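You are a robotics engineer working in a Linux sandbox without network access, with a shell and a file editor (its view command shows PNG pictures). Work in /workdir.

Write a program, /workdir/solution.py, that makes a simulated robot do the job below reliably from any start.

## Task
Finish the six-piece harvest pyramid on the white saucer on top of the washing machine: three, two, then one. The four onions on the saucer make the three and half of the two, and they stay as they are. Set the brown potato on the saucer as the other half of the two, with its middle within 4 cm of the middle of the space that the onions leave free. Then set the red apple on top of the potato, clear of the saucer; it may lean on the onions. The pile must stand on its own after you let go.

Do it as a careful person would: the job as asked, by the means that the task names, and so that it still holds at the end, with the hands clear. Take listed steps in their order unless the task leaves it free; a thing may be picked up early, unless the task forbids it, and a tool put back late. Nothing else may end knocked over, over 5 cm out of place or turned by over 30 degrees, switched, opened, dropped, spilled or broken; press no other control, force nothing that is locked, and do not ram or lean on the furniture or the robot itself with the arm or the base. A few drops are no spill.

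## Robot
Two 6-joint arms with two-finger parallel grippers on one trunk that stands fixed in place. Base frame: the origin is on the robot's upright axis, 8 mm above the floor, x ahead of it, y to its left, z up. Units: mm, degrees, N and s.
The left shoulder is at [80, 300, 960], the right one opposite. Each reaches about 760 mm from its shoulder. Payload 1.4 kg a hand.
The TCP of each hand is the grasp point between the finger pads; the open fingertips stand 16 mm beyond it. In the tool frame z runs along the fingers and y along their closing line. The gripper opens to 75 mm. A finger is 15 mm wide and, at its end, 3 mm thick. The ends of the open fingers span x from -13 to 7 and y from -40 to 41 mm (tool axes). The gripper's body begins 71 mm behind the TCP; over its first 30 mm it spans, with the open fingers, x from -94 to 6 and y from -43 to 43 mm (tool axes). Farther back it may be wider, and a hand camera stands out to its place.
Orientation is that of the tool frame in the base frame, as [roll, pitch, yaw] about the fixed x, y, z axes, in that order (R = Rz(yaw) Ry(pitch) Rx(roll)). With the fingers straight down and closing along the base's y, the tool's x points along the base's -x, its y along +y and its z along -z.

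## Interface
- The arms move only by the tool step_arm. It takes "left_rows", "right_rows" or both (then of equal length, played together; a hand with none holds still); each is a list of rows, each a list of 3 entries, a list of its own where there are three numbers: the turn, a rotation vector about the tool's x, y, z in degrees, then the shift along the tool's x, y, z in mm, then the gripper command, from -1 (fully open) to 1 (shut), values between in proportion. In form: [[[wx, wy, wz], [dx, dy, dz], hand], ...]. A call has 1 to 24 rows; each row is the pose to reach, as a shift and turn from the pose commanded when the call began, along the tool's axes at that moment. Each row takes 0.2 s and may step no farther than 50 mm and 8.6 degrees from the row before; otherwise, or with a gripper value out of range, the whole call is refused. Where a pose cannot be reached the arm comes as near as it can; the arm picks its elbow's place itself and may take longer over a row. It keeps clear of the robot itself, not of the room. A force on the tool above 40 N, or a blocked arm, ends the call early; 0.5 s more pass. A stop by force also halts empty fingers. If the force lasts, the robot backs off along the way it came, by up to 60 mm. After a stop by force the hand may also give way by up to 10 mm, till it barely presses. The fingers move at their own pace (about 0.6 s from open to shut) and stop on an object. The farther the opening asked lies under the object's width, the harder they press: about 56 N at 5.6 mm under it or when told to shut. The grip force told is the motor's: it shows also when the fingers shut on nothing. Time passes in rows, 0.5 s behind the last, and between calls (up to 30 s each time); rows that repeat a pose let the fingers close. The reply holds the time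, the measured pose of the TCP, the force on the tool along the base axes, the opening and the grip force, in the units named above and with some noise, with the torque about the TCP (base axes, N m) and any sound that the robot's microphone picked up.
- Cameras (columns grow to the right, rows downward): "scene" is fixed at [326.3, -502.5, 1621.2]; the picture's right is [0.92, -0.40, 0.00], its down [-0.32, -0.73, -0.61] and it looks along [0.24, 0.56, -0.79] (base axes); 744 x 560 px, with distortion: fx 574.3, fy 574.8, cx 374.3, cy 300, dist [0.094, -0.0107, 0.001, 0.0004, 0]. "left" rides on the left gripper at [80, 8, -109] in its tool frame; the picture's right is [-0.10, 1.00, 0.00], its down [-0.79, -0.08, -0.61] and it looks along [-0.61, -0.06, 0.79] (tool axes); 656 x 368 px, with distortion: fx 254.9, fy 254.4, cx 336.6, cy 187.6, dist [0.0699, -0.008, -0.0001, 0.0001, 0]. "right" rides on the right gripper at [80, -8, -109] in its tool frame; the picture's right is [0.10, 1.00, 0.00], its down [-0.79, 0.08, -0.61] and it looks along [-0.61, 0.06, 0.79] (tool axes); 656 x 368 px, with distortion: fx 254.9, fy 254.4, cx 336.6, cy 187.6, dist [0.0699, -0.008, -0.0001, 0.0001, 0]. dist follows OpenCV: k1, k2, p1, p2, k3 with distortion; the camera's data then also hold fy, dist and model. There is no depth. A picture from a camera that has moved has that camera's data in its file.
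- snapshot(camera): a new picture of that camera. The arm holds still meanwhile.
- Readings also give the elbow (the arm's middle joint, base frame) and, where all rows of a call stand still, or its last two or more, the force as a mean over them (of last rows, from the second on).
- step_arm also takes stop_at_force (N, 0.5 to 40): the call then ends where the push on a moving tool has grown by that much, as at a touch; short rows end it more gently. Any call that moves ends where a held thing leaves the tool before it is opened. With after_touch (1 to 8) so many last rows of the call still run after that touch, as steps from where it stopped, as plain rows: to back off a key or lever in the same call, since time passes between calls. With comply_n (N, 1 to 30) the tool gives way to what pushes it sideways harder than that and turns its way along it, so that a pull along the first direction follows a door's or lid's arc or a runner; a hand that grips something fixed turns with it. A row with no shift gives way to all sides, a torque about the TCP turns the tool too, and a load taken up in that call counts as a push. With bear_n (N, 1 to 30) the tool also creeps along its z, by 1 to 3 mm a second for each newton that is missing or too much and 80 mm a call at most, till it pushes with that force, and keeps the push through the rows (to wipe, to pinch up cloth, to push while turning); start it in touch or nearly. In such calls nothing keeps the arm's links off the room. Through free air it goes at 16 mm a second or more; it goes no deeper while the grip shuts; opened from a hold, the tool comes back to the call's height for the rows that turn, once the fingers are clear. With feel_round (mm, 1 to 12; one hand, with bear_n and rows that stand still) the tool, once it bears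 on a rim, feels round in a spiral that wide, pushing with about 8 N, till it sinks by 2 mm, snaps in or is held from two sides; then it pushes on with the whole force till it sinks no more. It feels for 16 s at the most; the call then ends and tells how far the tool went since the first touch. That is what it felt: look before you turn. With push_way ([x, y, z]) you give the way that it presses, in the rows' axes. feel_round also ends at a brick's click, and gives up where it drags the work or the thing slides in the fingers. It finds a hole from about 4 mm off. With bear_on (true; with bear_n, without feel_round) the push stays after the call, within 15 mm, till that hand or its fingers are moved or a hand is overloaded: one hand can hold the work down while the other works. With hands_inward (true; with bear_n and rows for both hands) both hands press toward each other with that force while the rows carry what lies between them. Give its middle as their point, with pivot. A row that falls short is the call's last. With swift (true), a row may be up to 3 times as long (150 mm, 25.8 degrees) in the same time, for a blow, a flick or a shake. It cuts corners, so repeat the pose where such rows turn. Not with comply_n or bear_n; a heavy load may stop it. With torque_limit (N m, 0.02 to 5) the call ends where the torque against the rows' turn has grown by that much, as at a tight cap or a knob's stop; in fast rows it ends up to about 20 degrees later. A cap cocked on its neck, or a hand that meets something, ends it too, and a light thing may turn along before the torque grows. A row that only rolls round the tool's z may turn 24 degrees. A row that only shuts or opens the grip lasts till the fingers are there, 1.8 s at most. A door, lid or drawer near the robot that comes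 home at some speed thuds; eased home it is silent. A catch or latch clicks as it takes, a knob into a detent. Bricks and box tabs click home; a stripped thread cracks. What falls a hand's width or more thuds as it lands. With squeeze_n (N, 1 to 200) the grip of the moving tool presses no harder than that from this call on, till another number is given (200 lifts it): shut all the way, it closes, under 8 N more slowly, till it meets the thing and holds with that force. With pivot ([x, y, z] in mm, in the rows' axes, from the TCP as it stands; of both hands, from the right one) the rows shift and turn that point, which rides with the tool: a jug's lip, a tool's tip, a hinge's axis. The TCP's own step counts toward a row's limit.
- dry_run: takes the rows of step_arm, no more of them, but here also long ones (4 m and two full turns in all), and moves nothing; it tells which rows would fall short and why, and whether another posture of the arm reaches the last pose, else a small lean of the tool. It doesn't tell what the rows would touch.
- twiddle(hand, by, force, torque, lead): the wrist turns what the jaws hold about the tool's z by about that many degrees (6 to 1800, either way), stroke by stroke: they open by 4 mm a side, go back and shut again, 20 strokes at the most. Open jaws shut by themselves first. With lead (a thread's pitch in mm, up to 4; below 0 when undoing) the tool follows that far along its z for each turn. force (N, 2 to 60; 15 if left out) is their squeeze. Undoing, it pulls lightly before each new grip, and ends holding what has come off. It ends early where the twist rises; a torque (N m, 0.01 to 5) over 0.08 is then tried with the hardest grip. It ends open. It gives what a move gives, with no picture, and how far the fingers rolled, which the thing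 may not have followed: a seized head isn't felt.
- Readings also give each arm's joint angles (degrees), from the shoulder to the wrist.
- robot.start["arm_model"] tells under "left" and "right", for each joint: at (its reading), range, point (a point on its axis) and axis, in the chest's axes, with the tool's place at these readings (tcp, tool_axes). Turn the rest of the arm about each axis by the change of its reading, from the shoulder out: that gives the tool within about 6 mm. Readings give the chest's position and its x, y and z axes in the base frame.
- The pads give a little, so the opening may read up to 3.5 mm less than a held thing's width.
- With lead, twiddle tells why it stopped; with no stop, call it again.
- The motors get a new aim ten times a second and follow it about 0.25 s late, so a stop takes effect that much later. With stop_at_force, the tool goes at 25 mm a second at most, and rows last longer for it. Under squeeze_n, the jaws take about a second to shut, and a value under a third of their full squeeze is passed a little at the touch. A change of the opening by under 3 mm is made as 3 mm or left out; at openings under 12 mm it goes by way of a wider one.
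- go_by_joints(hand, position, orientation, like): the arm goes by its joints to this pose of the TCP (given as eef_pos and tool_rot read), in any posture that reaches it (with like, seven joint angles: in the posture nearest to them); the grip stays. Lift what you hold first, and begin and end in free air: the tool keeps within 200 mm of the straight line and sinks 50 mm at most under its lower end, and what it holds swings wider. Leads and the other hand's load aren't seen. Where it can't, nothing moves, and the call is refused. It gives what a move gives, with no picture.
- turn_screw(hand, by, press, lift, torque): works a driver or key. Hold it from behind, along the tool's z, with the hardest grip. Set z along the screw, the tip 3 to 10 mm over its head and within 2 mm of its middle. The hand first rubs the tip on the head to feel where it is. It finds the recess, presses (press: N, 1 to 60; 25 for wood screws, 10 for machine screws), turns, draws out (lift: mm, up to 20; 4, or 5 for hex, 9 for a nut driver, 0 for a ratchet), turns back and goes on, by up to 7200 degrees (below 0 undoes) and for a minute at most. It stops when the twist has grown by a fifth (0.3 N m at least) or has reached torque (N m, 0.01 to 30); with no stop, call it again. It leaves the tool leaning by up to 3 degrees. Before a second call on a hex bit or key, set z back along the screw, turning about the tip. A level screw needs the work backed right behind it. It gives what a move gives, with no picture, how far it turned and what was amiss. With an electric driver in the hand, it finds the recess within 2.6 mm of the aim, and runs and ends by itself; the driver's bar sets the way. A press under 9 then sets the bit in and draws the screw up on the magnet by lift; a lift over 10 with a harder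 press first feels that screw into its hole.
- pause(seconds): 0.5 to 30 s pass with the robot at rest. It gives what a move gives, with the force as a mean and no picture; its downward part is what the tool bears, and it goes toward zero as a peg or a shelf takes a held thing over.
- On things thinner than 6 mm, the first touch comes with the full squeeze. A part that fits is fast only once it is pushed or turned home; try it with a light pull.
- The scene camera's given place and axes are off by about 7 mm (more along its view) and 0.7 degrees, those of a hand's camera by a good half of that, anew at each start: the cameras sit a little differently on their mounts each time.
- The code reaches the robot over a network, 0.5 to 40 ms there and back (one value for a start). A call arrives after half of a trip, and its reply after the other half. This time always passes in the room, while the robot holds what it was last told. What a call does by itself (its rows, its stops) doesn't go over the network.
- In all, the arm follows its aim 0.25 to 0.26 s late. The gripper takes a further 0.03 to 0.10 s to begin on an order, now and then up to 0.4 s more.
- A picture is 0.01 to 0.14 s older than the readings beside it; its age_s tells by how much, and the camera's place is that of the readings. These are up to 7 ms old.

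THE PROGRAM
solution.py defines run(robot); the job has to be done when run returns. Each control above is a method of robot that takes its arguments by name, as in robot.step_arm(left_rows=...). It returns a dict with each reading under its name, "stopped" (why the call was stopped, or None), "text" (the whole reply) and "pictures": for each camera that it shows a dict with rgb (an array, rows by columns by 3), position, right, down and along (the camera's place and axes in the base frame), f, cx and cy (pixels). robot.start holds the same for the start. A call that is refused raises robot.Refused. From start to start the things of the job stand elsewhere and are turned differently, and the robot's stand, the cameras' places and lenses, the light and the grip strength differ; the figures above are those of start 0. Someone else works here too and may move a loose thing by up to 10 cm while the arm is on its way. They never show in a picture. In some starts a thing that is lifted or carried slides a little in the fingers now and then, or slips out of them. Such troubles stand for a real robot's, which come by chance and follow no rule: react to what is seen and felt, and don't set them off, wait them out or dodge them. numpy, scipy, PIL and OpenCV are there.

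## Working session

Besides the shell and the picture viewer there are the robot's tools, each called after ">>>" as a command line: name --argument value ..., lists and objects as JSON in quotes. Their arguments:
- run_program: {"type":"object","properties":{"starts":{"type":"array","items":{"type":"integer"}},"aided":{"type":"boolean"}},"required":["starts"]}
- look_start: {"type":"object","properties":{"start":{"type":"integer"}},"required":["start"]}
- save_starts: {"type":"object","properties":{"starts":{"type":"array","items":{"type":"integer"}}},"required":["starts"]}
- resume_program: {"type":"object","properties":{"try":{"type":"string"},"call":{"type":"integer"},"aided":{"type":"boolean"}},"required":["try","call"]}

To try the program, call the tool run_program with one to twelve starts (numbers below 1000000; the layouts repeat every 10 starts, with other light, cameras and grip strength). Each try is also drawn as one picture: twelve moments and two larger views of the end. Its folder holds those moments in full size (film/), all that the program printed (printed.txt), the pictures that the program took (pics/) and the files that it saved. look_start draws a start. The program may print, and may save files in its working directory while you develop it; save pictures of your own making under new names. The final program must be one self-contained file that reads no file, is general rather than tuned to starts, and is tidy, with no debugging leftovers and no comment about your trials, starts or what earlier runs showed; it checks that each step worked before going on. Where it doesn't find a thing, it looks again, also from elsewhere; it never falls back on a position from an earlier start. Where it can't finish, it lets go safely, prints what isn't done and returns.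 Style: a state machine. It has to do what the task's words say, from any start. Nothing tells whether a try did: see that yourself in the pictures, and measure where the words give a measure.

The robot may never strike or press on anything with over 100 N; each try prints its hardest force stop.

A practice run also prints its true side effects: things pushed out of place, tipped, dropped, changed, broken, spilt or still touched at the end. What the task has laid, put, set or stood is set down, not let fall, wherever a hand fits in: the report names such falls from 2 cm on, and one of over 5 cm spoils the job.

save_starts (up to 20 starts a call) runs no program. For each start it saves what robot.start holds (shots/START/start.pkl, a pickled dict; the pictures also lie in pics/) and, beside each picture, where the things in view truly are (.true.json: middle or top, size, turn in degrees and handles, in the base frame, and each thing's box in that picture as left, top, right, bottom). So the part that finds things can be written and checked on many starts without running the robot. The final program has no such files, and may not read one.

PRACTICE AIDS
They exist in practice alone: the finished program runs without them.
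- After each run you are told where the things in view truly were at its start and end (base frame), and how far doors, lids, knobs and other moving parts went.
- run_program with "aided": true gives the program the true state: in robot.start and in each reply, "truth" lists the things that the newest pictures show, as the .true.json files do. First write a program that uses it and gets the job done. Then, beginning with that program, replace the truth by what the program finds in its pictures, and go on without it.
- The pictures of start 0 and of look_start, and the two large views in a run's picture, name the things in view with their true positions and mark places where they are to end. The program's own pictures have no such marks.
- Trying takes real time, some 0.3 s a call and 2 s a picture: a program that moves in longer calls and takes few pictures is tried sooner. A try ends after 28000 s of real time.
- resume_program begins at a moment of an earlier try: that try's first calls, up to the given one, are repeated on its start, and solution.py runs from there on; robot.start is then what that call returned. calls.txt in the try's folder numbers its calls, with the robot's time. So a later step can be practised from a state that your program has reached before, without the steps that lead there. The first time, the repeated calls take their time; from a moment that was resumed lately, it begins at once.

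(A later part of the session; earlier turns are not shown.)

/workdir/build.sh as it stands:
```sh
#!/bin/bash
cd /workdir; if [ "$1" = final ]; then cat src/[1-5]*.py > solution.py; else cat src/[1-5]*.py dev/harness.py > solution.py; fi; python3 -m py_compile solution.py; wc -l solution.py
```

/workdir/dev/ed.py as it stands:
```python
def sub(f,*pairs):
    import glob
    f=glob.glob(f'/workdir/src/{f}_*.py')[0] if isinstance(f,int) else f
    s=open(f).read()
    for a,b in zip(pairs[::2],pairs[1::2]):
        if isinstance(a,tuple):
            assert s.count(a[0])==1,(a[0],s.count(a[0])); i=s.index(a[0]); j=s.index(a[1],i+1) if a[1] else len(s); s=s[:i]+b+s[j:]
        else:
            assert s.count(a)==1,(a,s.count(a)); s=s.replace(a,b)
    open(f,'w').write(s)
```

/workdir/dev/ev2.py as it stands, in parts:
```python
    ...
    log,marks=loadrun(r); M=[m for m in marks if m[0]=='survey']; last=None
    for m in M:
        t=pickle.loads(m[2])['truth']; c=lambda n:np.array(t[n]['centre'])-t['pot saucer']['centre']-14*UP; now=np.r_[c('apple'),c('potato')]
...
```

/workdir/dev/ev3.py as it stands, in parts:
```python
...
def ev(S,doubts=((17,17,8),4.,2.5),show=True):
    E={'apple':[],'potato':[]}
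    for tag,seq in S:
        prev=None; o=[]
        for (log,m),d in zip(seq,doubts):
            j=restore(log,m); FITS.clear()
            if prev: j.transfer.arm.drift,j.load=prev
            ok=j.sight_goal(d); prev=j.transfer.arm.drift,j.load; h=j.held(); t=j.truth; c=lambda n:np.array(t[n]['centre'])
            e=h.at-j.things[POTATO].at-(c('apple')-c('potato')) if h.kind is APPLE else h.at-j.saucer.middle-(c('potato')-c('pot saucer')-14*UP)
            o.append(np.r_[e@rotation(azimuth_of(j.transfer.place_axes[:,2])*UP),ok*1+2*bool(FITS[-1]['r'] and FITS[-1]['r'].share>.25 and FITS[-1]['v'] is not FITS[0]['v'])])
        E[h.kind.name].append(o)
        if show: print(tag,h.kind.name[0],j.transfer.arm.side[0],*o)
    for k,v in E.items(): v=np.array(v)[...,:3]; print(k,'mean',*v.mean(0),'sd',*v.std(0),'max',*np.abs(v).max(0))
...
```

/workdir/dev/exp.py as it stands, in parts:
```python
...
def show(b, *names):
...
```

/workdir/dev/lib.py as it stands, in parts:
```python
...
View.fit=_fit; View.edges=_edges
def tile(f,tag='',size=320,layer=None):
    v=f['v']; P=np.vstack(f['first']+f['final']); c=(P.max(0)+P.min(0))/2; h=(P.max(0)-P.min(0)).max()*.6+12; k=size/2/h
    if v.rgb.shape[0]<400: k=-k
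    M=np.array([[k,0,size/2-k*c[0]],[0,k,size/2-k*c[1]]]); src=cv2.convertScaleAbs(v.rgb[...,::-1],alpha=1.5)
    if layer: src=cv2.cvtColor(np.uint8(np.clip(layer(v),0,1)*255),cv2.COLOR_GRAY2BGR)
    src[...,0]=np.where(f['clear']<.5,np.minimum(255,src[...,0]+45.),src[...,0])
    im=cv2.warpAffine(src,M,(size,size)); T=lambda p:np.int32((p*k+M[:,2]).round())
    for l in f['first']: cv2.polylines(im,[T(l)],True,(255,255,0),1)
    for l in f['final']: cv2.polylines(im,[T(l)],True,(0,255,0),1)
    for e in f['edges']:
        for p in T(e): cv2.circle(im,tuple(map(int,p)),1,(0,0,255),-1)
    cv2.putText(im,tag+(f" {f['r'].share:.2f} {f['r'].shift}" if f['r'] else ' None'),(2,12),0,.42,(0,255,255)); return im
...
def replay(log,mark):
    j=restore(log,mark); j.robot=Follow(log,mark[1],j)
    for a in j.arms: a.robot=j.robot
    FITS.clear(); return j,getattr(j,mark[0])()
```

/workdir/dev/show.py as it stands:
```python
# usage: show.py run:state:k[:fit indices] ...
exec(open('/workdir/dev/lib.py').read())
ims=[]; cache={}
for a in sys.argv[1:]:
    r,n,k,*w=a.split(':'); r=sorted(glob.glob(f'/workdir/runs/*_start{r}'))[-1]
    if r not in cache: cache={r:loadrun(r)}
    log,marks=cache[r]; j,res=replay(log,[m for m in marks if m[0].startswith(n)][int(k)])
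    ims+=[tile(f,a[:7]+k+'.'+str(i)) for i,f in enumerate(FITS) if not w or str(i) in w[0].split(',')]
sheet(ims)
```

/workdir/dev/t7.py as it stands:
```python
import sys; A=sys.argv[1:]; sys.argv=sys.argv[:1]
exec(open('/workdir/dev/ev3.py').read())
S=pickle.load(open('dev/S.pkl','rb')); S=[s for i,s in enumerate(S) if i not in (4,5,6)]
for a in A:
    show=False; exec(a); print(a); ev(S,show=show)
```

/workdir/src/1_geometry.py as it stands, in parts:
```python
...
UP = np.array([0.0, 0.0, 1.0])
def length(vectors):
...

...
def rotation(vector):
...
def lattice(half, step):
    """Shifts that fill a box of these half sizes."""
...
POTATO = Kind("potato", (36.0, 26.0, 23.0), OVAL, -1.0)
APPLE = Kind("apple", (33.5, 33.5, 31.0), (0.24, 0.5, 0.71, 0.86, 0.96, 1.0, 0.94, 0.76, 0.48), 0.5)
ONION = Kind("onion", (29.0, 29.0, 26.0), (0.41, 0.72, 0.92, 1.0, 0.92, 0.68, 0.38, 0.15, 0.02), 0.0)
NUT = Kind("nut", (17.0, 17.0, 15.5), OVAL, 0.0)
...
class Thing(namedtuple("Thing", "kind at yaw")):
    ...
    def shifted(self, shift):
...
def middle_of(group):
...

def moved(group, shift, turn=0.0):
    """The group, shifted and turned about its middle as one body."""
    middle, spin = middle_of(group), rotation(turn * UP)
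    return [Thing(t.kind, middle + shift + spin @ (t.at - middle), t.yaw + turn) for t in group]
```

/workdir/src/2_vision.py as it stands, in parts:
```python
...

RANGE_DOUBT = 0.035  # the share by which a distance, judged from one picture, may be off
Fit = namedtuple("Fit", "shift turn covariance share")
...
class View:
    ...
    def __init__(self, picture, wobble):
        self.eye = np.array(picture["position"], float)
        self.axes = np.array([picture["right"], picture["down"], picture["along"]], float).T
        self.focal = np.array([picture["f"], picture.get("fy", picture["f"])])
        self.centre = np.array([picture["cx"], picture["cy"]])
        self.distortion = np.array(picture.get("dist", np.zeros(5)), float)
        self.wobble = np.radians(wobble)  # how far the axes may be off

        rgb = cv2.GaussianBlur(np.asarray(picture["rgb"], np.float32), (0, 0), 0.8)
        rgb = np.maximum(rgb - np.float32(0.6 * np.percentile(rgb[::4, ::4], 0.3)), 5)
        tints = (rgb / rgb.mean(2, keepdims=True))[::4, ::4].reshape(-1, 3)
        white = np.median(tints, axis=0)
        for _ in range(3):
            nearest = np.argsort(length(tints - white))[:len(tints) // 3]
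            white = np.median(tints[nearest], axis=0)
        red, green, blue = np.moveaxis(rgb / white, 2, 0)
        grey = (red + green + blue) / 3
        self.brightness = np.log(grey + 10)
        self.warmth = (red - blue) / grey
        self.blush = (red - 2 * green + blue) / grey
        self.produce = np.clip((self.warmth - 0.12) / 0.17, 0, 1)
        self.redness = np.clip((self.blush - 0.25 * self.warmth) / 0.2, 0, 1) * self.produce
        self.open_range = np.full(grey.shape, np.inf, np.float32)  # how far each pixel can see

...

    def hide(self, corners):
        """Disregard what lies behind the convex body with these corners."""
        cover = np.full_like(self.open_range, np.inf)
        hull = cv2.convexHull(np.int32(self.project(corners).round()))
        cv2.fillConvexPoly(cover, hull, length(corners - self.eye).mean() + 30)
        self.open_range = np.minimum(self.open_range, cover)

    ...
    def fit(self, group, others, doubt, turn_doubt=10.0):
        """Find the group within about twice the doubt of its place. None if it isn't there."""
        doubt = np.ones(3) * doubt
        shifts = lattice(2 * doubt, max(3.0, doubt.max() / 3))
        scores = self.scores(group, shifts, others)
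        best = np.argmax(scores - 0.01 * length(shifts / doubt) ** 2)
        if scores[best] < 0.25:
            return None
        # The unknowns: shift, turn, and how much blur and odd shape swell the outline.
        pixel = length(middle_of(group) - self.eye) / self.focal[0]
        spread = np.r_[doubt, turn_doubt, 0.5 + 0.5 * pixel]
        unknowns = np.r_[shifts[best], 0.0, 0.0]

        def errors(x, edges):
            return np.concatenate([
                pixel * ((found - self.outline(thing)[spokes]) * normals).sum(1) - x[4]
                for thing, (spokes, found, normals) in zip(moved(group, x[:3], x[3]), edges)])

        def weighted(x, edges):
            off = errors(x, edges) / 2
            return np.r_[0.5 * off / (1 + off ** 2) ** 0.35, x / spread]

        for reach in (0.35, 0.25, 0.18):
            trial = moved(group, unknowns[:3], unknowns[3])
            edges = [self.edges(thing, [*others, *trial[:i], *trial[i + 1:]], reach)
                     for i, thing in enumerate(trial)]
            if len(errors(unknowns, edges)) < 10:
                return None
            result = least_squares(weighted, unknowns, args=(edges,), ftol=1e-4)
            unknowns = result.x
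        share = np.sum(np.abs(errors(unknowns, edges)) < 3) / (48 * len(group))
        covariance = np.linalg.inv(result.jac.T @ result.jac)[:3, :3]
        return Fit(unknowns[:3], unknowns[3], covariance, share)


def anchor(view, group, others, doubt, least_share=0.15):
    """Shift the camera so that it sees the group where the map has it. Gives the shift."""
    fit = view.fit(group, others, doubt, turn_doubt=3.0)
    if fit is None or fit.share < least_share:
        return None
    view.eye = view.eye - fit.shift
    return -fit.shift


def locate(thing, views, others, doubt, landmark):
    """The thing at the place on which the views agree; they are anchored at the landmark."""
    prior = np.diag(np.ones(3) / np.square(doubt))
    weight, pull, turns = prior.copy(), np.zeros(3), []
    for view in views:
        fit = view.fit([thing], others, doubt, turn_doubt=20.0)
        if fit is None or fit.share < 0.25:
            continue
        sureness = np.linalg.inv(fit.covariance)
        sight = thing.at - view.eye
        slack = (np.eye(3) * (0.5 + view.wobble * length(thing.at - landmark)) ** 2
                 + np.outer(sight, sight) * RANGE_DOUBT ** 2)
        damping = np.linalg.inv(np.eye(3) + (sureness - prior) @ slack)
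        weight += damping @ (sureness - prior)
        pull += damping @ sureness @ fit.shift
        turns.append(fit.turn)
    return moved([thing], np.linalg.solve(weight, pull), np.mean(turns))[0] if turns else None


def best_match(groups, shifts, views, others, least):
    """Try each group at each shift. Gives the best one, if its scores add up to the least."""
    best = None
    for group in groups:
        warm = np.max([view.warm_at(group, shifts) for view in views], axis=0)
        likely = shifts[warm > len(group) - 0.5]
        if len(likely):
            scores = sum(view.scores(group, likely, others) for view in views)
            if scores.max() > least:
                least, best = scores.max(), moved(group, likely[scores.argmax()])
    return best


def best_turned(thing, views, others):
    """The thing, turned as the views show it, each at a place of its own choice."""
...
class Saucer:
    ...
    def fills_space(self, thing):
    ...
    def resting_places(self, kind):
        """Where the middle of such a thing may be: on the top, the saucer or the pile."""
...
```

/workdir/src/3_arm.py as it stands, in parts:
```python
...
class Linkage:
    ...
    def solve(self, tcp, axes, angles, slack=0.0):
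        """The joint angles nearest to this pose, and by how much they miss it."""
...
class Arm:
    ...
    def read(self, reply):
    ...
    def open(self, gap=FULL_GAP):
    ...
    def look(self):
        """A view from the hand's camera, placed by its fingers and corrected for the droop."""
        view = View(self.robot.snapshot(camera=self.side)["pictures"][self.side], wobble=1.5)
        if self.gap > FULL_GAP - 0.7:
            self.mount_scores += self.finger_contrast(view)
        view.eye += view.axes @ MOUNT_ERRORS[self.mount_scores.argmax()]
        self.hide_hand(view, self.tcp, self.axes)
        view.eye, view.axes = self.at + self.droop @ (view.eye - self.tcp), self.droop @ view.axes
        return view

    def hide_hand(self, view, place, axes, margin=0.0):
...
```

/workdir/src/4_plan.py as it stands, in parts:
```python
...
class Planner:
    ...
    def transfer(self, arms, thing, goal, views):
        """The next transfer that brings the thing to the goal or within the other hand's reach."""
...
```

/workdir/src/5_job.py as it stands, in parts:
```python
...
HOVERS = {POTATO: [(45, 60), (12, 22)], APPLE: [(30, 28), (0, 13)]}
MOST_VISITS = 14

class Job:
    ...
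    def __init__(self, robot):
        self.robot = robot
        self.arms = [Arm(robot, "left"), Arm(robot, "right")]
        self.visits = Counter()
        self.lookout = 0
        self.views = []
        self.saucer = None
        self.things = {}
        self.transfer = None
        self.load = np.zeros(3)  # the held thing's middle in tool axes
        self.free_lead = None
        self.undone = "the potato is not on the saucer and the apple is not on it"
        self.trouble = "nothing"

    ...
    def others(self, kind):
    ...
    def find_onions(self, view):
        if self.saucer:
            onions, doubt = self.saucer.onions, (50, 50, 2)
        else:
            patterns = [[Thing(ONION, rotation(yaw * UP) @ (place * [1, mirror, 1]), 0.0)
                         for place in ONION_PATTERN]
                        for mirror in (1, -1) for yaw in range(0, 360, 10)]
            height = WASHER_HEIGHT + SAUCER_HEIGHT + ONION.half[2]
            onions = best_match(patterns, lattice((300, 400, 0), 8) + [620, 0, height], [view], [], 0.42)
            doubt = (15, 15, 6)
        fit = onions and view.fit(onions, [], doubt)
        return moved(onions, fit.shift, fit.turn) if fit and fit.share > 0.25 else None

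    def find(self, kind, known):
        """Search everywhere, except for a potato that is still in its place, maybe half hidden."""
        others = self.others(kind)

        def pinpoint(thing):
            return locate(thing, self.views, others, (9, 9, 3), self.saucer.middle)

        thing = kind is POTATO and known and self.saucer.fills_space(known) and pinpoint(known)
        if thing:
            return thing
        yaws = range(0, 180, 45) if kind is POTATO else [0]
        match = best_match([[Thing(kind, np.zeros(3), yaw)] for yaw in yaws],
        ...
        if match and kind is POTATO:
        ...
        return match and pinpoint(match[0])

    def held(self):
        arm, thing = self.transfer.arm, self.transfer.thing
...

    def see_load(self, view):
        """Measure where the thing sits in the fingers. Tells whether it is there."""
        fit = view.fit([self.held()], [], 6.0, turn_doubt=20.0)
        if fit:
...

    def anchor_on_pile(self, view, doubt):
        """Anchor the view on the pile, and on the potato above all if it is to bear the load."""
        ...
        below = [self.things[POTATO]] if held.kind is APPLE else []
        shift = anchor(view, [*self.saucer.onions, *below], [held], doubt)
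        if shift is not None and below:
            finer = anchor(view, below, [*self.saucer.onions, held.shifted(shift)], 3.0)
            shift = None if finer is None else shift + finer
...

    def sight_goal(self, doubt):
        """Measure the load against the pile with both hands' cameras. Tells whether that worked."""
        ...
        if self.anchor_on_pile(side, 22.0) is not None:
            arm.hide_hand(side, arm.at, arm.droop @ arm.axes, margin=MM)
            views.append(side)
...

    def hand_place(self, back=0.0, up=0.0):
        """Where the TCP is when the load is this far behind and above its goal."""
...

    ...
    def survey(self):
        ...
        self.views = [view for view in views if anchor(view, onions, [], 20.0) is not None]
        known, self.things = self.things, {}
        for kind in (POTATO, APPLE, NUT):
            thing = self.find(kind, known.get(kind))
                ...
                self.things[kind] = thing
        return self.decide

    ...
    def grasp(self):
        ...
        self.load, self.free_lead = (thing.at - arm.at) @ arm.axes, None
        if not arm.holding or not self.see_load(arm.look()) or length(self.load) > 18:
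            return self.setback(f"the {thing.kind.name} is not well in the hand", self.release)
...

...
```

```bash
cd /workdir && cp -r src src_bak && python3 - <<'E'
exec(open('dev/ed.py').read())
sub(1, ("def moved(", None), '''def moved(group, shift, turn=(0.0, 0.0, 0.0)):
    """The group, shifted and turned about its middle. Each thing stays upright."""
    middle, spin = middle_of(group), rotation(turn)
    return [Thing(t.kind, middle + shift + spin @ (t.at - middle), t.yaw + turn[2]) for t in group]


''')
sub(2, "self.wobble = np.radians(wobble)", "self.wobble = wobble", "view.wobble * length", "np.radians(view.wobble) * length",
 "spread = np.r_[doubt, turn_doubt,", "spread = np.r_[doubt, self.wobble, self.wobble, turn_doubt,",
 "np.r_[shifts[best], 0.0, 0.0]", "np.r_[shifts[best], np.zeros(4)]", "- x[4]", "- x[6]", "x[:3], x[3])", "x[:3], x[3:6])",
 "moved(group, unknowns[:3], unknowns[3])", "moved(group, unknowns[:3], unknowns[3:6])", "Fit(unknowns[:3], unknowns[3],", "Fit(unknowns[:3], unknowns[3:6],",
 "np.mean(turns))", "np.mean(turns, axis=0))",
 "turn_doubt=3.0)", "turn_doubt=view.wobble)",
 "    view.eye = view.eye - fit.shift\n", """    middle, spin = middle_of(group), rotation(-fit.turn)
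    view.eye, view.axes = middle + spin @ (view.eye - fit.shift - middle), spin @ view.axes
""", "Shift the camera so", "Move the camera so")
sub(3, "wobble=1.5", "wobble=WB")
sub(5, "moved(onions, fit.shift, fit.turn)", "moved(onions, fit.shift, fit.turn * UP)",
 "anchor(view, [*self.saucer.onions, *below], [held], doubt)", "anchor(view, self.saucer.onions, [*below, held], doubt) if ONLY else anchor(view, [*self.saucer.onions, *below], [held], doubt)")
E
(python3 dev/t7.py "MM=6;WB=2;ONLY=0" "WB=3;ONLY=1" > o1 &  python3 dev/t7.py "MM=6;WB=2;ONLY=1;show=True" >o2; wait; cat o1 o2)
```

```text
MM=6;WB=2;ONLY=0
apple mean [ 3.5  0.9 -1. ] [ 2.3  0.2 -1.9] [ 1.4  0.7 -2.3] sd [2.9 2.3 0.9] [2.4 1.9 0.4] [2.8 1.5 0.8] max [7.8 4.6 2.1] [5.9 3.9 2.9] [5.5 3.1 3.9]
potato mean [3.5 0.4 0.7] [ 1.2 -0.6  0.3] [ 0.2 -0.9  1. ] sd [4.3 3.6 2.6] [5.  2.2 2.5] [6.3 2.5 3.3] max [8.6 8.1 5.2] [12.7  4.   4.6] [18.   4.   9.5]
WB=3;ONLY=1
apple mean [ 3.9  1.7 -1.2] [ 2.5  0.4 -2.2] [ 2.2  0.5 -2.2] sd [4.8 1.9 1.4] [3.3 1.1 0.8] [3.3 0.9 1. ] max [13.8  5.6  3.3] [9.2 1.9 3.3] [8.  1.9 3.6]
potato mean [3.5 0.4 0.3] [ 1.2 -0.6  0.1] [ 0.2 -0.9  1. ] sd [4.4 3.7 2.8] [5.1 2.4 2.7] [6.4 2.6 3.8] max [9.  9.3 5.2] [12.9  4.4  4.7] [18.2  4.3  9.9]
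MM=6;WB=2;ONLY=1;show=True
40 p l [ 5.1  1.1 -2.2  3. ] [ 3.4  0.1 -2.9  3. ] [ 2.9 -0.8 -2.8  3. ]
41 p l [ 4.8  1.6 -2.3  3. ] [ 3.9 -0.2 -2.   3. ] [ 2.1 -0.5 -1.4  3. ]
41 a l [ 0.7  2.4 -1.9  3. ] [ 1.1  0.2 -1.7  3. ] [-0.3  0.2 -2.7  3. ]
42 p l [ 6.1 -2.   5.1  3. ] [ 1.1 -2.7  4.3  3. ] [ 2.3 -3.6  3.3  1. ]
42 a r [ 3.8 -0.5  0.5  3. ] [ 1.2 -0.1 -3.   3. ] [ 0.2  1.  -1.3  3. ]
43 p l [ 6.4 -3.1  5.2  3. ] [ 4.  -2.4  1.1  3. ] [ 4.2 -2.1  1.2  1. ]
43 a r [ 7.3 -0.5  0.5  3. ] [ 4.  -1.1 -1.3  3. ] [ 4.8 -0.2 -0.3  3. ]
44 p l [ 8.1 -4.   0.7  3. ] [ 7.5 -4.  -1.4  3. ] [ 5.1 -3.2 -1.3  3. ]
44 a l [ 4.   2.7 -1.2  3. ] [ 2.3  3.2 -2.5  3. ] [ 2.7  2.7 -1.9  3. ]
45 p l [ 4.6  0.6 -0.2  3. ] [ 1.2  0.5 -0.1  3. ] [ 0.2 -0.5 -1.8  1. ]
45 a r [-3.6  0.  -0.   3. ] [-2.2 -1.1 -2.3  3. ] [-2.7 -2.1 -2.8  3. ]
46 p l [ 6.9 -2.1  0.2  3. ] [ 4.7 -2.  -1.4  3. ] [ 2.6 -3.8  0.   3. ]
46 a r [7.9 0.6 0.1 3. ] [ 6.   0.5 -1.6  3. ] [ 6.1  1.1 -1.2  3. ]
47 p l [-0.1 -0.3  2.9  3. ] [ 0.1  2.  -2.7  3. ] [ 1.4  2.8 -2.2  1. ]
47 a r [ 1.  -0.4 -2.9  3. ] [ 0.6 -0.6 -3.   3. ] [-1.   0.  -3.2  3. ]
48 p l [ 3.5 -2.3  2.4  3. ] [ 1.8 -3.   0.8  1. ] [ 4.6 -4.   3.5  1. ]
48 p l [ 3.3 -0.  -0.9  3. ] [ 4.  -0.9  0.9  3. ] [ 3.  -0.9  0.4  3. ]
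48 a l [ 6.2  2.6 -1.6  3. ] [ 5.1  1.7 -2.2  3. ] [ 4.8  2.  -3.4  3. ]
48 a l [12.8  5.2 -2.8  3. ] [ 8.7  1.3 -2.   3. ] [ 7.9  0.8 -2.8  3. ]
49 p r [ 1.3  8.1 -2.8  1. ] [-4.1  3.1  4.6  1. ] [-7.6  1.7  9.5  1. ]
49 p r [-8.6  7.2 -0.2  1. ] [-12.7   1.9   2.6   1. ] [-18.    4.    3.4   1. ]
49 a r [-1.2  3.6 -0.3  3. ] [-0.3  1.1 -0.8  3. ] [ 0.6  0.4 -2.7  1. ]
apple mean [ 3.9  1.6 -0.9] [ 2.6  0.5 -2. ] [ 2.3  0.6 -2.2] sd [4.6 1.9 1.2] [3.1 1.3 0.7] [3.3 1.2 1. ] max [12.8  5.2  2.9] [8.7 3.2 3. ] [7.9 2.7 3.4]
potato mean [3.5 0.4 0.7] [ 1.2 -0.6  0.3] [ 0.2 -0.9  1. ] sd [4.3 3.6 2.6] [5.  2.2 2.5] [6.3 2.5 3.3] max [8.6 8.1 5.2] [12.7  4.   4.6] [18.   4.   9.5]
```

```bash
cd /workdir && sed -i 's/^            if prev: j.transfer/            if globals().get("FLAT") and j.transfer.thing.kind is APPLE: j.things[POTATO].at[2]=j.saucer.potato_place[2]\n&/' dev/ev3.py && (python3 dev/t7.py "S=[s for s in S if pickle.loads(s[1][0][1][2])['transfer'][1][0]=='apple'];MM=6;WB=3;ONLY=0" "FLAT=1" "WB=4" "WB=3;MM=8" 2>/dev/null > o1 &  python3 dev/t7.py "MM=6;WB=3;ONLY=0;FLAT=1;RANGE_DOUBT=.02"  >o2; wait; cat o1 o2)
```

```text
S=[s for s in S if pickle.loads(s[1][0][1][2])['transfer'][1][0]=='apple'];MM=6;WB=3;ONLY=0
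apple mean [ 3.   0.7 -1.1] [ 1.8  0.2 -1.8] [ 1.2  0.6 -2. ] sd [3.1 2.1 0.7] [2.6 1.9 0.6] [2.9 1.4 0.7] max [7.8 4.3 1.9] [5.6 3.7 3.3] [5.7 2.8 3.1]
MM=6;WB=3;ONLY=0;FLAT=1;RANGE_DOUBT=.02
apple mean [ 3.7  0.6 -1.5] [ 1.9  0.1 -1.9] [ 1.3  0.5 -2. ] sd [4.1 2.3 1.3] [3.2 1.8 0.5] [3.2 1.3 0.8] max [12.1  4.   5. ] [8.2 3.  2.8] [6.1 2.4 3.9]
potato mean [3.5 0.4 0.3] [ 1.3 -0.5  0.1] [ 0.3 -0.8  1. ] sd [4.6 3.7 2.8] [5.2 2.4 2.6] [6.7 2.6 3.8] max [9.3 9.2 5.1] [13.2  4.3  4.7] [18.5  4.6  9.9]
```

```bash
cd /workdir && python3 - <<'E'
exec(open('dev/ed.py').read())
sub(3, "wobble=WB", "wobble=2.5")
sub(2, "RANGE_DOUBT = 0.035","RANGE_DOUBT = 0.04")
sub(5, "margin=MM", "margin=6.0", "anchor(view, self.saucer.onions, [*below, held], doubt) if ONLY else ", "")
E
head -12 runs/012_start49/out.txt | cut -c1-180; python3 dev/show.py 49:sight:0 49:sight:3 49:sight:4
```

```text
[9 t9] survey 3 saucer [559.1  35.2 881.1] potato [-89.1 166.5  24.5] y64 apple [ -52.8 -163.9   27.7] y-0 nut [124.8 161.1  14. ] y0  TRUE p [-97. 172.  23.] y-114 t0 a [ -55. -17
[9 t9] plan right potato tilt 58 az 67 -> -8 [509.3  70.8 904.1] True
[14 t19] approach drift [ 20.2 -16.3  -4.3] load [0. 0. 0.] gap 74.9 q3 82  TRUE p [-97. 172.  23.] y-114 t0 a [ -55. -171.   31.] y157 t0
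[18 t24] grasp drift [ 20.2 -16.3  -4.3] load [-0.3  0.6  5.5] gap 52.1 q3 67  TRUE p [-95. 171.  23.] y-114 t0 a [ -55. -171.   31.] y157 t0
[20 t31] carry drift [ 20.2 -16.3  -4.3] load [-0.3  0.6  5.5] gap 51.8 q3 62  TRUE p [-104.   49.  109.] y171 t1 a [ -55. -171.   31.] y157 t0
[25 t33]   sight True [-97.7  49.  103.9] ERR [ 5.3  3.  -3.1] drift [ 17.7 -11.  -14.2] load [-0.7  2.   3.2]
[29 t36]   sight True [-67.5  30.4  80.4] ERR [ 0.5 -3.6  2.4] drift [ 16.2 -14.7 -12.1] load [-2.6 -0.4 -1.7]
[36 t43]   touch True [1.1 1.2 2.9]
[39 t43]   sight True [-41.7  35.6  61.4] ERR [ 7.3 -4.4 10.4] drift [ 25.9 -14.1  -8.1] load [-4.4 -2.5 -5.6]
Setback: the potato came down beside its place
[40 t46] lower drift [ 25.9 -14.1  -8.1] load [-4.4 -2.5 -5.6] gap 51.8 q3 59  TRUE p [-50.  37.  74.] y171 t2 a [ -55. -171.   31.] y157 t0
[45 t48]   sight True [-102.5   46.6   92. ] ERR [-1.5  1.6 -4. ] drift [ 19.4 -11.2 -18.3] load [ 0.9 -0.8 -5.9]Traceback (most recent call last):
  File "/workdir/dev/show.py", line 7, in <module>
    log,marks=cache[r]; j,res=replay(log,[m for m in marks if m[0].startswith(n)][int(k)])
                              ~~~~~~^^^^^^^^^^^^^^^^^^^^^^^^^^^^^^^^^^^^^^^^^^^^^^^^^^^^^^
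  File "<string>", line 63, in replay
TypeError: Job.sight_goal() missing 1 required positional argument: 'doubt'
```

View /workdir/pics/a.png

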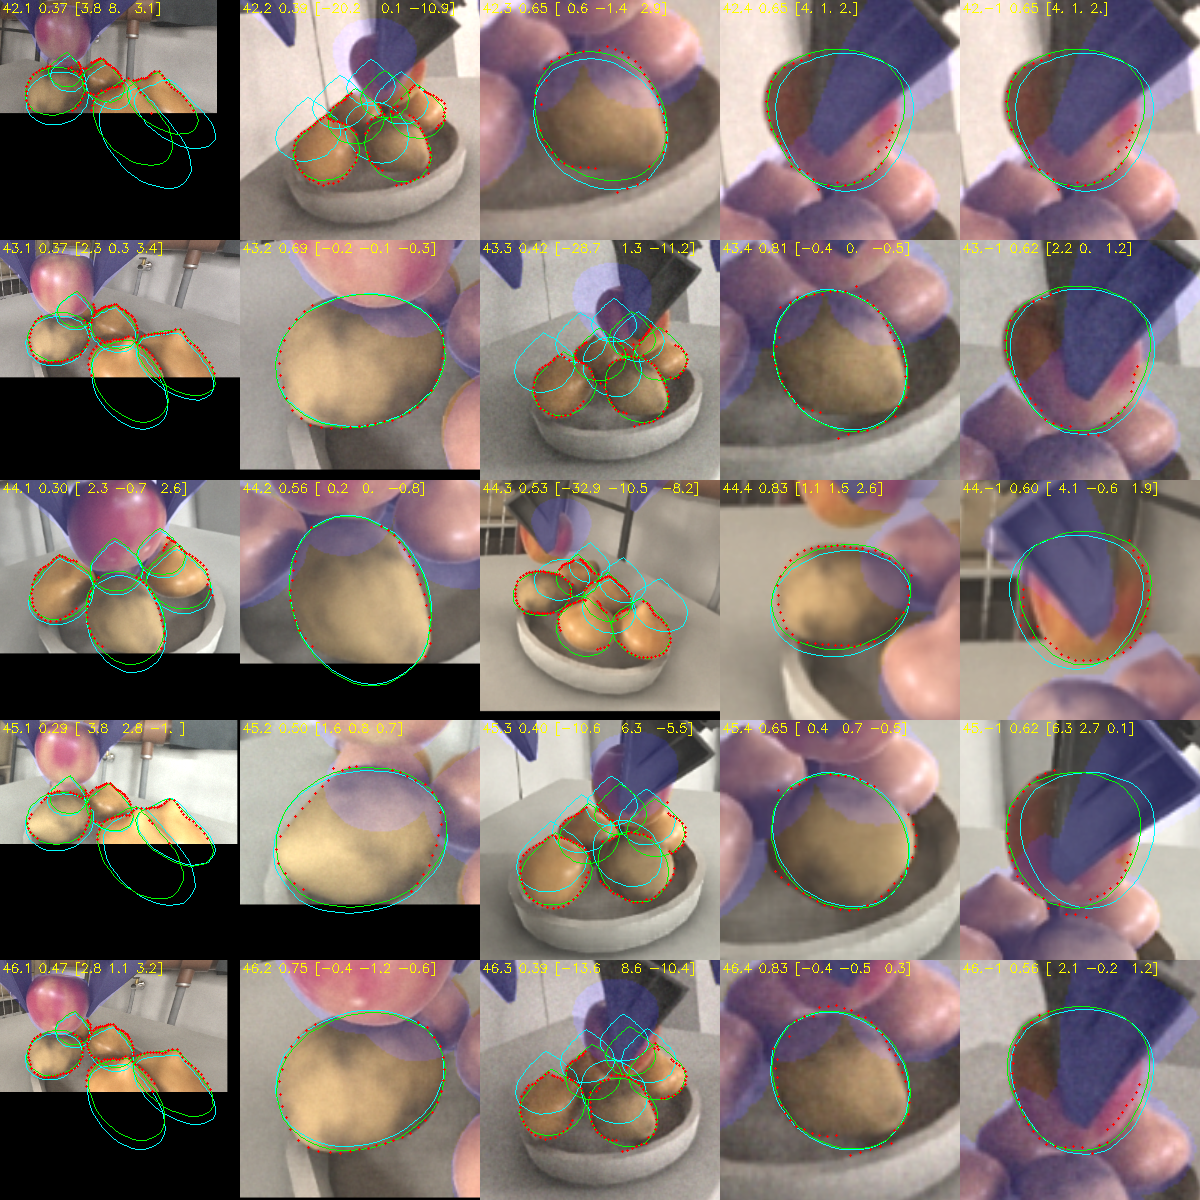

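```bash
cd /workdir && sed -i "s/return j,getattr(j,mark\[0\])()/return j,getattr(j,mark[0])(*[10.]*(mark[0]=='sight_goal'))/" dev/lib.py && sed -i "s/size=320/size=240/" dev/lib.py && sed -i 's/^sheet(ims)/sheet(ims,5)/' dev/show.py && python3 dev/show.py 49:sight:0 49:sight:1 49:sight:3 && echo ok
```

```text
ok
```

View /workdir/pics/a.png

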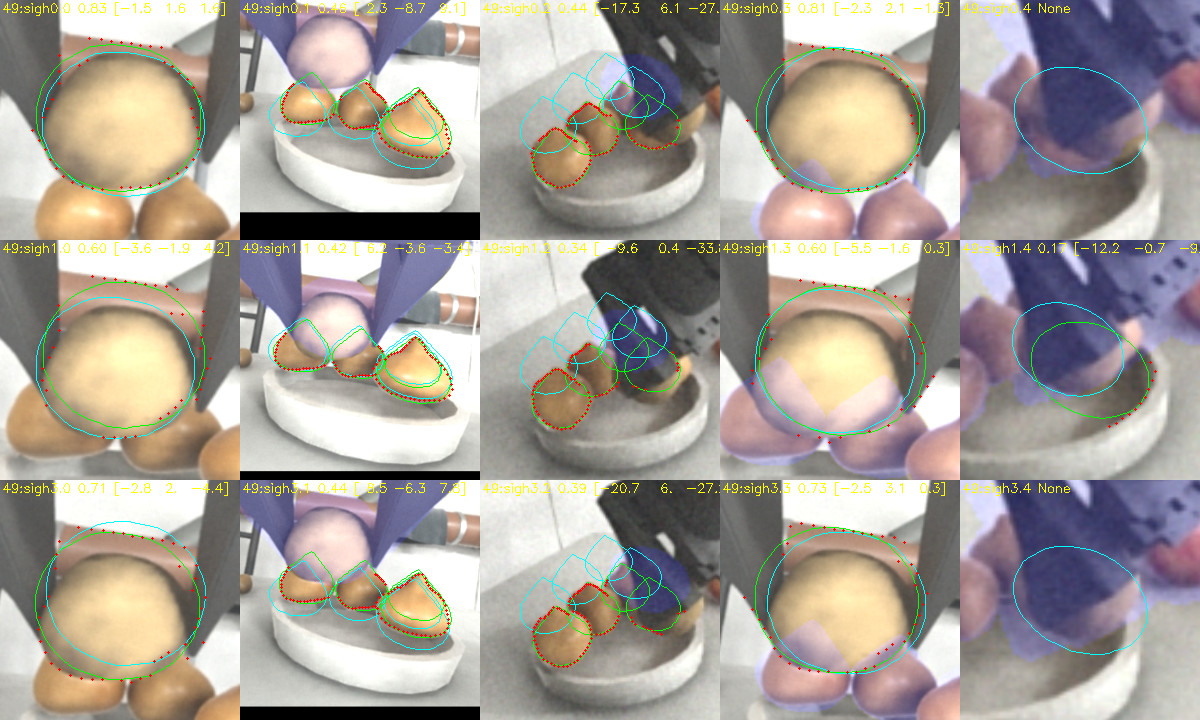

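```bash
cd /workdir && python3 - <<'E'
exec(open('dev/ed.py').read())
sub(2, "        for reach in (0.35, 0.25, 0.18):", "        for reach in np.minimum((0.35, 0.25, 0.18), doubt.max() / 12):",
 ("def locate(", "def best_match"),
'''def locate(thing, views, others, doubt, landmark, covariance=None):
    """The thing at the place on which the views agree; they are anchored at the landmark.

    The covariance tells how well its place was known before, if better than by the doubt.
    """
    prior = np.diag(np.ones(3) / np.square(doubt))
    weight = prior if covariance is None else np.linalg.inv(covariance)
    pull, turns = np.zeros(3), []
    for view in views:
        fit = view.fit([thing], others, doubt, turn_doubt=20.0)
        if fit is None or fit.share < 0.25:
            continue
        sureness = np.linalg.inv(fit.covariance)
        damping = np.linalg.inv(np.eye(3) + (sureness - prior) @ view.slack(thing.at, landmark))
        weight = weight + damping @ (sureness - prior)
        pull += damping @ sureness @ fit.shift
        turns.append(fit.turn)
    if not turns:
        return None
    return moved([thing], np.linalg.solve(weight, pull), np.mean(turns, axis=0))[0]


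''',
 "    def hide(self, corners):", '''    def slack(self, place, landmark):
        """The covariance that the best of fits leaves between the place and the landmark."""
        sight = RANGE_DOUBT * (place - self.eye)
        across = 0.5 + np.radians(self.wobble) * length(place - landmark)
        return across ** 2 * np.eye(3) + np.outer(sight, sight)

    def hide(self, corners):''')
sub(5, ("        fit = view.fit([self.held()], [], 6.0", "    def anchor_on_pile"),
'''        for doubt, least_share in searches:
            fit = view.fit([self.held()], [], doubt, turn_doubt=20.0)
            if fit and fit.share > least_share:
                self.load = self.load + fit.shift @ self.transfer.arm.axes
                return True
        return False

''', "def see_load(self, view):", "def see_load(self, view, searches=(STILL_THERE, ANYWHERE_IN_HAND)):",
 "MOST_VISITS = 14", "# Searches for the load: the doubt of its place, and the share of its outline that must show.\nSTILL_THERE = (1.2, 0.6)\nANYWHERE_IN_HAND = (7.0, 0.4)\nMOST_VISITS = 14",
 "        if not arm.holding or not self.see_load(arm.look()) or length(self.load) > 18:",
 "        seen = arm.holding and self.see_load(arm.look(), [ANYWHERE_IN_HAND])\n        if not seen or length(self.load) > 18:",
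 ("        views = []\n        shift = self.anchor_on_pile(own", "    def hand_place"),
'''        before_camera = (self.held().at - own.eye) @ own.axes
        covariance = seen = None
        if self.anchor_on_pile(own, doubt):
            arm.drift = arm.drift + own.eye + own.axes @ before_camera - self.held().at
            covariance = own.slack(self.held().at, self.transfer.goal)
        if self.anchor_on_pile(side, 22.0):
            arm.hide_hand(side, arm.at, arm.droop @ arm.axes, margin=6.0)
            held = self.held()
            seen = locate(held, [side], self.others(held.kind), 8.0, self.transfer.goal, covariance)
        if seen:
            arm.drift = arm.drift + seen.at - held.at
        return seen is not None or covariance is not None

''',
 ("            finer = anchor(view, below", "    def sight_goal"),
'''            shift = anchor(view, below, [*self.saucer.onions, held.shifted(shift)], 3.0)
        return shift is not None

''')
E
(python3 dev/t7.py "RANGE_DOUBT=.03" > o1 &  python3 dev/t7.py "show=True" >o2; wait; cat o1; tail -9 o2)
```

```text
RANGE_DOUBT=.03
apple mean [ 3.9  1.  -0.8] [ 3.2  0.4 -1.7] [ 1.8  0.9 -2.1] sd [3.  2.1 1. ] [2.  1.7 1.6] [2.4 1.5 2.1] max [8.5 4.9 2. ] [6.5 3.7 2.9] [5.4 3.1 4.1]
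potato mean [ 3.9  0.6 -0.3] [ 1.4 -0.8 -0.5] [ 0.3 -0.9 -0. ] sd [3.9 3.7 2.9] [6.1 2.5 2.1] [6.1 2.6 2.5] max [7.3 8.  5.6] [17.8  4.9  4.2] [19.   4.5  4.9]
48 p l [ 3.2 -1.5  2.1  3. ] [ 5.  -2.8  1.7  1. ] [ 6.  -2.8  3.5  1. ]
48 p l [ 3.9 -3.8 -0.2  3. ] [ 2.9 -4.3  1.1  3. ] [ 1.5 -4.2  0.5  3. ]
48 a l [ 4.3  3.  -1.5  3. ] [ 4.5  0.9 -3.3  3. ] [ 5.4  1.1 -4.2  3. ]
48 a l [ 4.   2.5 -1.9  3. ] [2.3 0.2 2.8 3. ] [1.2 2.4 3.2 3. ]
49 p r [ 4.9  8.  -5.6  1. ] [ 3.   3.9 -1.7  1. ] [ 1.8  3.7 -0.6  1. ]
49 p r [-7.2  6.  -0.6  1. ] [-18.9   1.2   0.3   3. ] [-20.4   2.7   3.2   1. ]
49 a r [ 2.2  5.  -1.7  3. ] [ 2.2  2.2 -2.3  3. ] [ 0.2  1.5 -4.2  1. ]
apple mean [ 4.1  1.  -0.9] [ 3.4  0.4 -1.8] [ 1.9  0.9 -2.2] sd [3.  2.1 1. ] [2.  1.7 1.6] [2.4 1.5 2.1] max [8.6 5.  2. ] [6.7 3.8 3.3] [5.4 3.1 4.2]
potato mean [ 3.8  0.6 -0.2] [ 1.1 -0.7 -0.4] [ 0.1 -0.9 -0. ] sd [3.8 3.7 3. ] [6.4 2.4 2.1] [6.4 2.6 2.6] max [7.2 8.  5.6] [18.9  4.3  4.3] [20.4  4.2  5.1]
```

```bash
cd /workdir && sed -i 's/for kind in (POTATO, APPLE, NUT):/for kind in (APPLE, POTATO, NUT):/' src/5_job.py && sed -i 's/^    for m in M:/    for m in M[:int(__import__("os").environ.get("N",99))]:/' dev/ev2.py && (N=1 python3 dev/ev2.py 011 >o1 & N=1 python3 dev/ev2.py 012 > o2; wait; cat o1 o2); sed -i 's/for kind in (APPLE, POTATO, NUT):/for kind in (POTATO, APPLE, NUT):/' src/5_job.py
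```

```text
30 3 z3,-5  a[-3  2 -1] p[ 3 -1  0] w[-2 -4  0] y6 0.61 a3.28/1.52 p2.18/0.78 n1.67/0.63
31 3 z3,-5  a[2 5 0] p[ 3 -9  0] w? y10 0.55 a3.13/1.83 p2.40/0.74 n1.56/0.63
32 3 z3,-5  a[-5  5 -1] p[-1 -6 -1] w[-2 -7 -1] y-5 0.58 a2.70/1.34 p2.05/0.75 n1.17/0.59
34 3 z3,-5  a[ 0  4 -1] p[-1 -8 -1] w[-5 -5  0] y8 0.52 a2.76/1.63 p2.64/0.73 n1.25/0.71
35 3 z3,-5  a[1 2 1] p[ 3  2 -2] w[ 5  1 -2] y-4 0.62 a3.13/1.19 p1.95/0.69 n1.09/0.57
36 3 z3,-5  a[5 5 0] p[ 2 -8 -2] w[ 0 -6 -3] y-3 0.63 a1.81/1.17 p1.89/0.73 n1.14/0.61
37 3 z3,-5  a[-2  3 -1] p[ -1 -10  -2] w[-3 -9 -1] y-5 0.65 a2.30/0.77 p1.73/0.64 n1.20/0.59
38 3 z3,-5  a[1 7 0] p[ -4 -12  -1] w? y8 0.54 a3.11/1.28 p2.02/0.72 n1.01/0.58
39 3 z3,-5  a[4 3 0] p[2 0 0] w- y-0 0.64 a3.29/1.60 p2.59/0.64 0.00
40 3 z3,-5  a[-1  6  0] p[ 5 -8 -1] w[ -6 -11  -1] y5 0.63 a3.25/1.49 p2.41/0.69 n1.62/0.55
41 3 z3,-5  a[-2  5  1] p[ 3 -8 -1] w[-3 -9 -1] y9 0.56 a3.09/1.60 p2.08/0.75 n1.62/0.59
42 3 z3,-5  a[-2  2  0] p[-1  1 -1] w- y10 0.62 a3.06/1.38 p1.88/0.70 0.00
43 3 z3,-5  a[2 1 0] p[ 0  0 -2] w- y3 0.66 a3.17/1.41 p1.97/0.61 0.00
44 3 z3,-5  a[-2  5  0] p[  2 -10  -2] w[-3 -8 -1] y5 0.60 a2.81/1.37 p2.18/0.79 n1.10/0.71
45 3 z3,-5  a[5 0 2] p[ 0  2 -2] w- y-4 0.60 a2.90/1.09 p1.81/0.72 0.00
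46 3 z3,-5  a[6 0 0] p[ 0 -2 -2] w[ 0  1 -2] y-0 0.63 a2.16/1.21 p1.78/0.74 n1.03/0.56
47 3 z3,-5  a[ 3  3 -1] p[-1  4 -1] w[ 0 -1 -2] y2 0.58 a2.66/0.97 p1.68/0.68 n1.20/0.55
48 3 z3,-5  a[-2  1  1] p[-1  1 -2] w- y9 0.58 a2.97/0.93 p1.52/0.67 0.00
49 3 z3,-5  a[8 3 0] p[ 4 -7 -1] w[-2 -6 -1] y4 0.67 a3.30/1.29 p1.99/0.76 n1.20/0.88
```

```bash
cd /workdir && python3 - <<'E'
exec(open('dev/ed.py').read())
sub(5, ("    def find(self, kind, known):", "    def held(self)"),
'''    def pinpoint(self, thing):
        """Enter the thing in the map, if the views show it near this place."""
        thing = locate(thing, self.views, self.others(thing.kind), (9, 9, 3), self.saucer.middle)
        if thing:
            self.things[thing.kind] = thing

    def search(self, kind):
        others = self.others(kind)
        yaws = range(0, 180, 45) if kind is POTATO else [0]
        match = best_match([[Thing(kind, np.zeros(3), yaw)] for yaw in yaws],
                           self.saucer.resting_places(kind), self.views, others, LEAST_SCORES[kind])
        if match:
            self.pinpoint(best_turned(match[0], self.views, others) if kind is POTATO else match[0])

''',
 ("        known, self.things = self.things, {}", "        return self.decide"),
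'''        potato, self.things = self.things.get(POTATO), {}
        if potato and self.saucer.fills_space(potato):
            self.pinpoint(potato)  # it may be half hidden by now
        for kind in (APPLE, POTATO, NUT):
            if kind not in self.things:
                self.search(kind)
''', "MOST_VISITS = 14", "LEAST_SCORES = {ONION: 0.42, APPLE: 1.0, POTATO: 1.0, NUT: 0.8}\nMOST_VISITS = 14",
 "            onions = best_match(patterns, lattice((300, 400, 0), 8) + [620, 0, height], [view], [], 0.42)\n",
 "            within_reach = lattice((300, 400, 0), 8) + [620, 0, height]\n            onions = best_match(patterns, within_reach, [view], [], LEAST_SCORES[ONION])\n")
E
./build.sh; cat > dev/res.py <<'E'
import sys,glob,re
for f in sorted(glob.glob('/workdir/runs/'+sys.argv[1]+'*/out.txt')):
    t=open(f).read(); L=t.strip().split('\n')
    errs=[re.search(r'ERR (\[.*?\])',l).group(1) for l in L if 'ERR' in l]
    print(f.split('/')[-2],[l for l in L if not l.startswith('[') and 'stands' not in l], 'OK' if 'stands' in t else 'FAIL', *[re.sub(r' \[.*','',l.split('plan ')[1])+';' for l in L if ' plan ' in l], *errs[1:2],*errs[-2:-1])
E
```

```text
1041 solution.py
```

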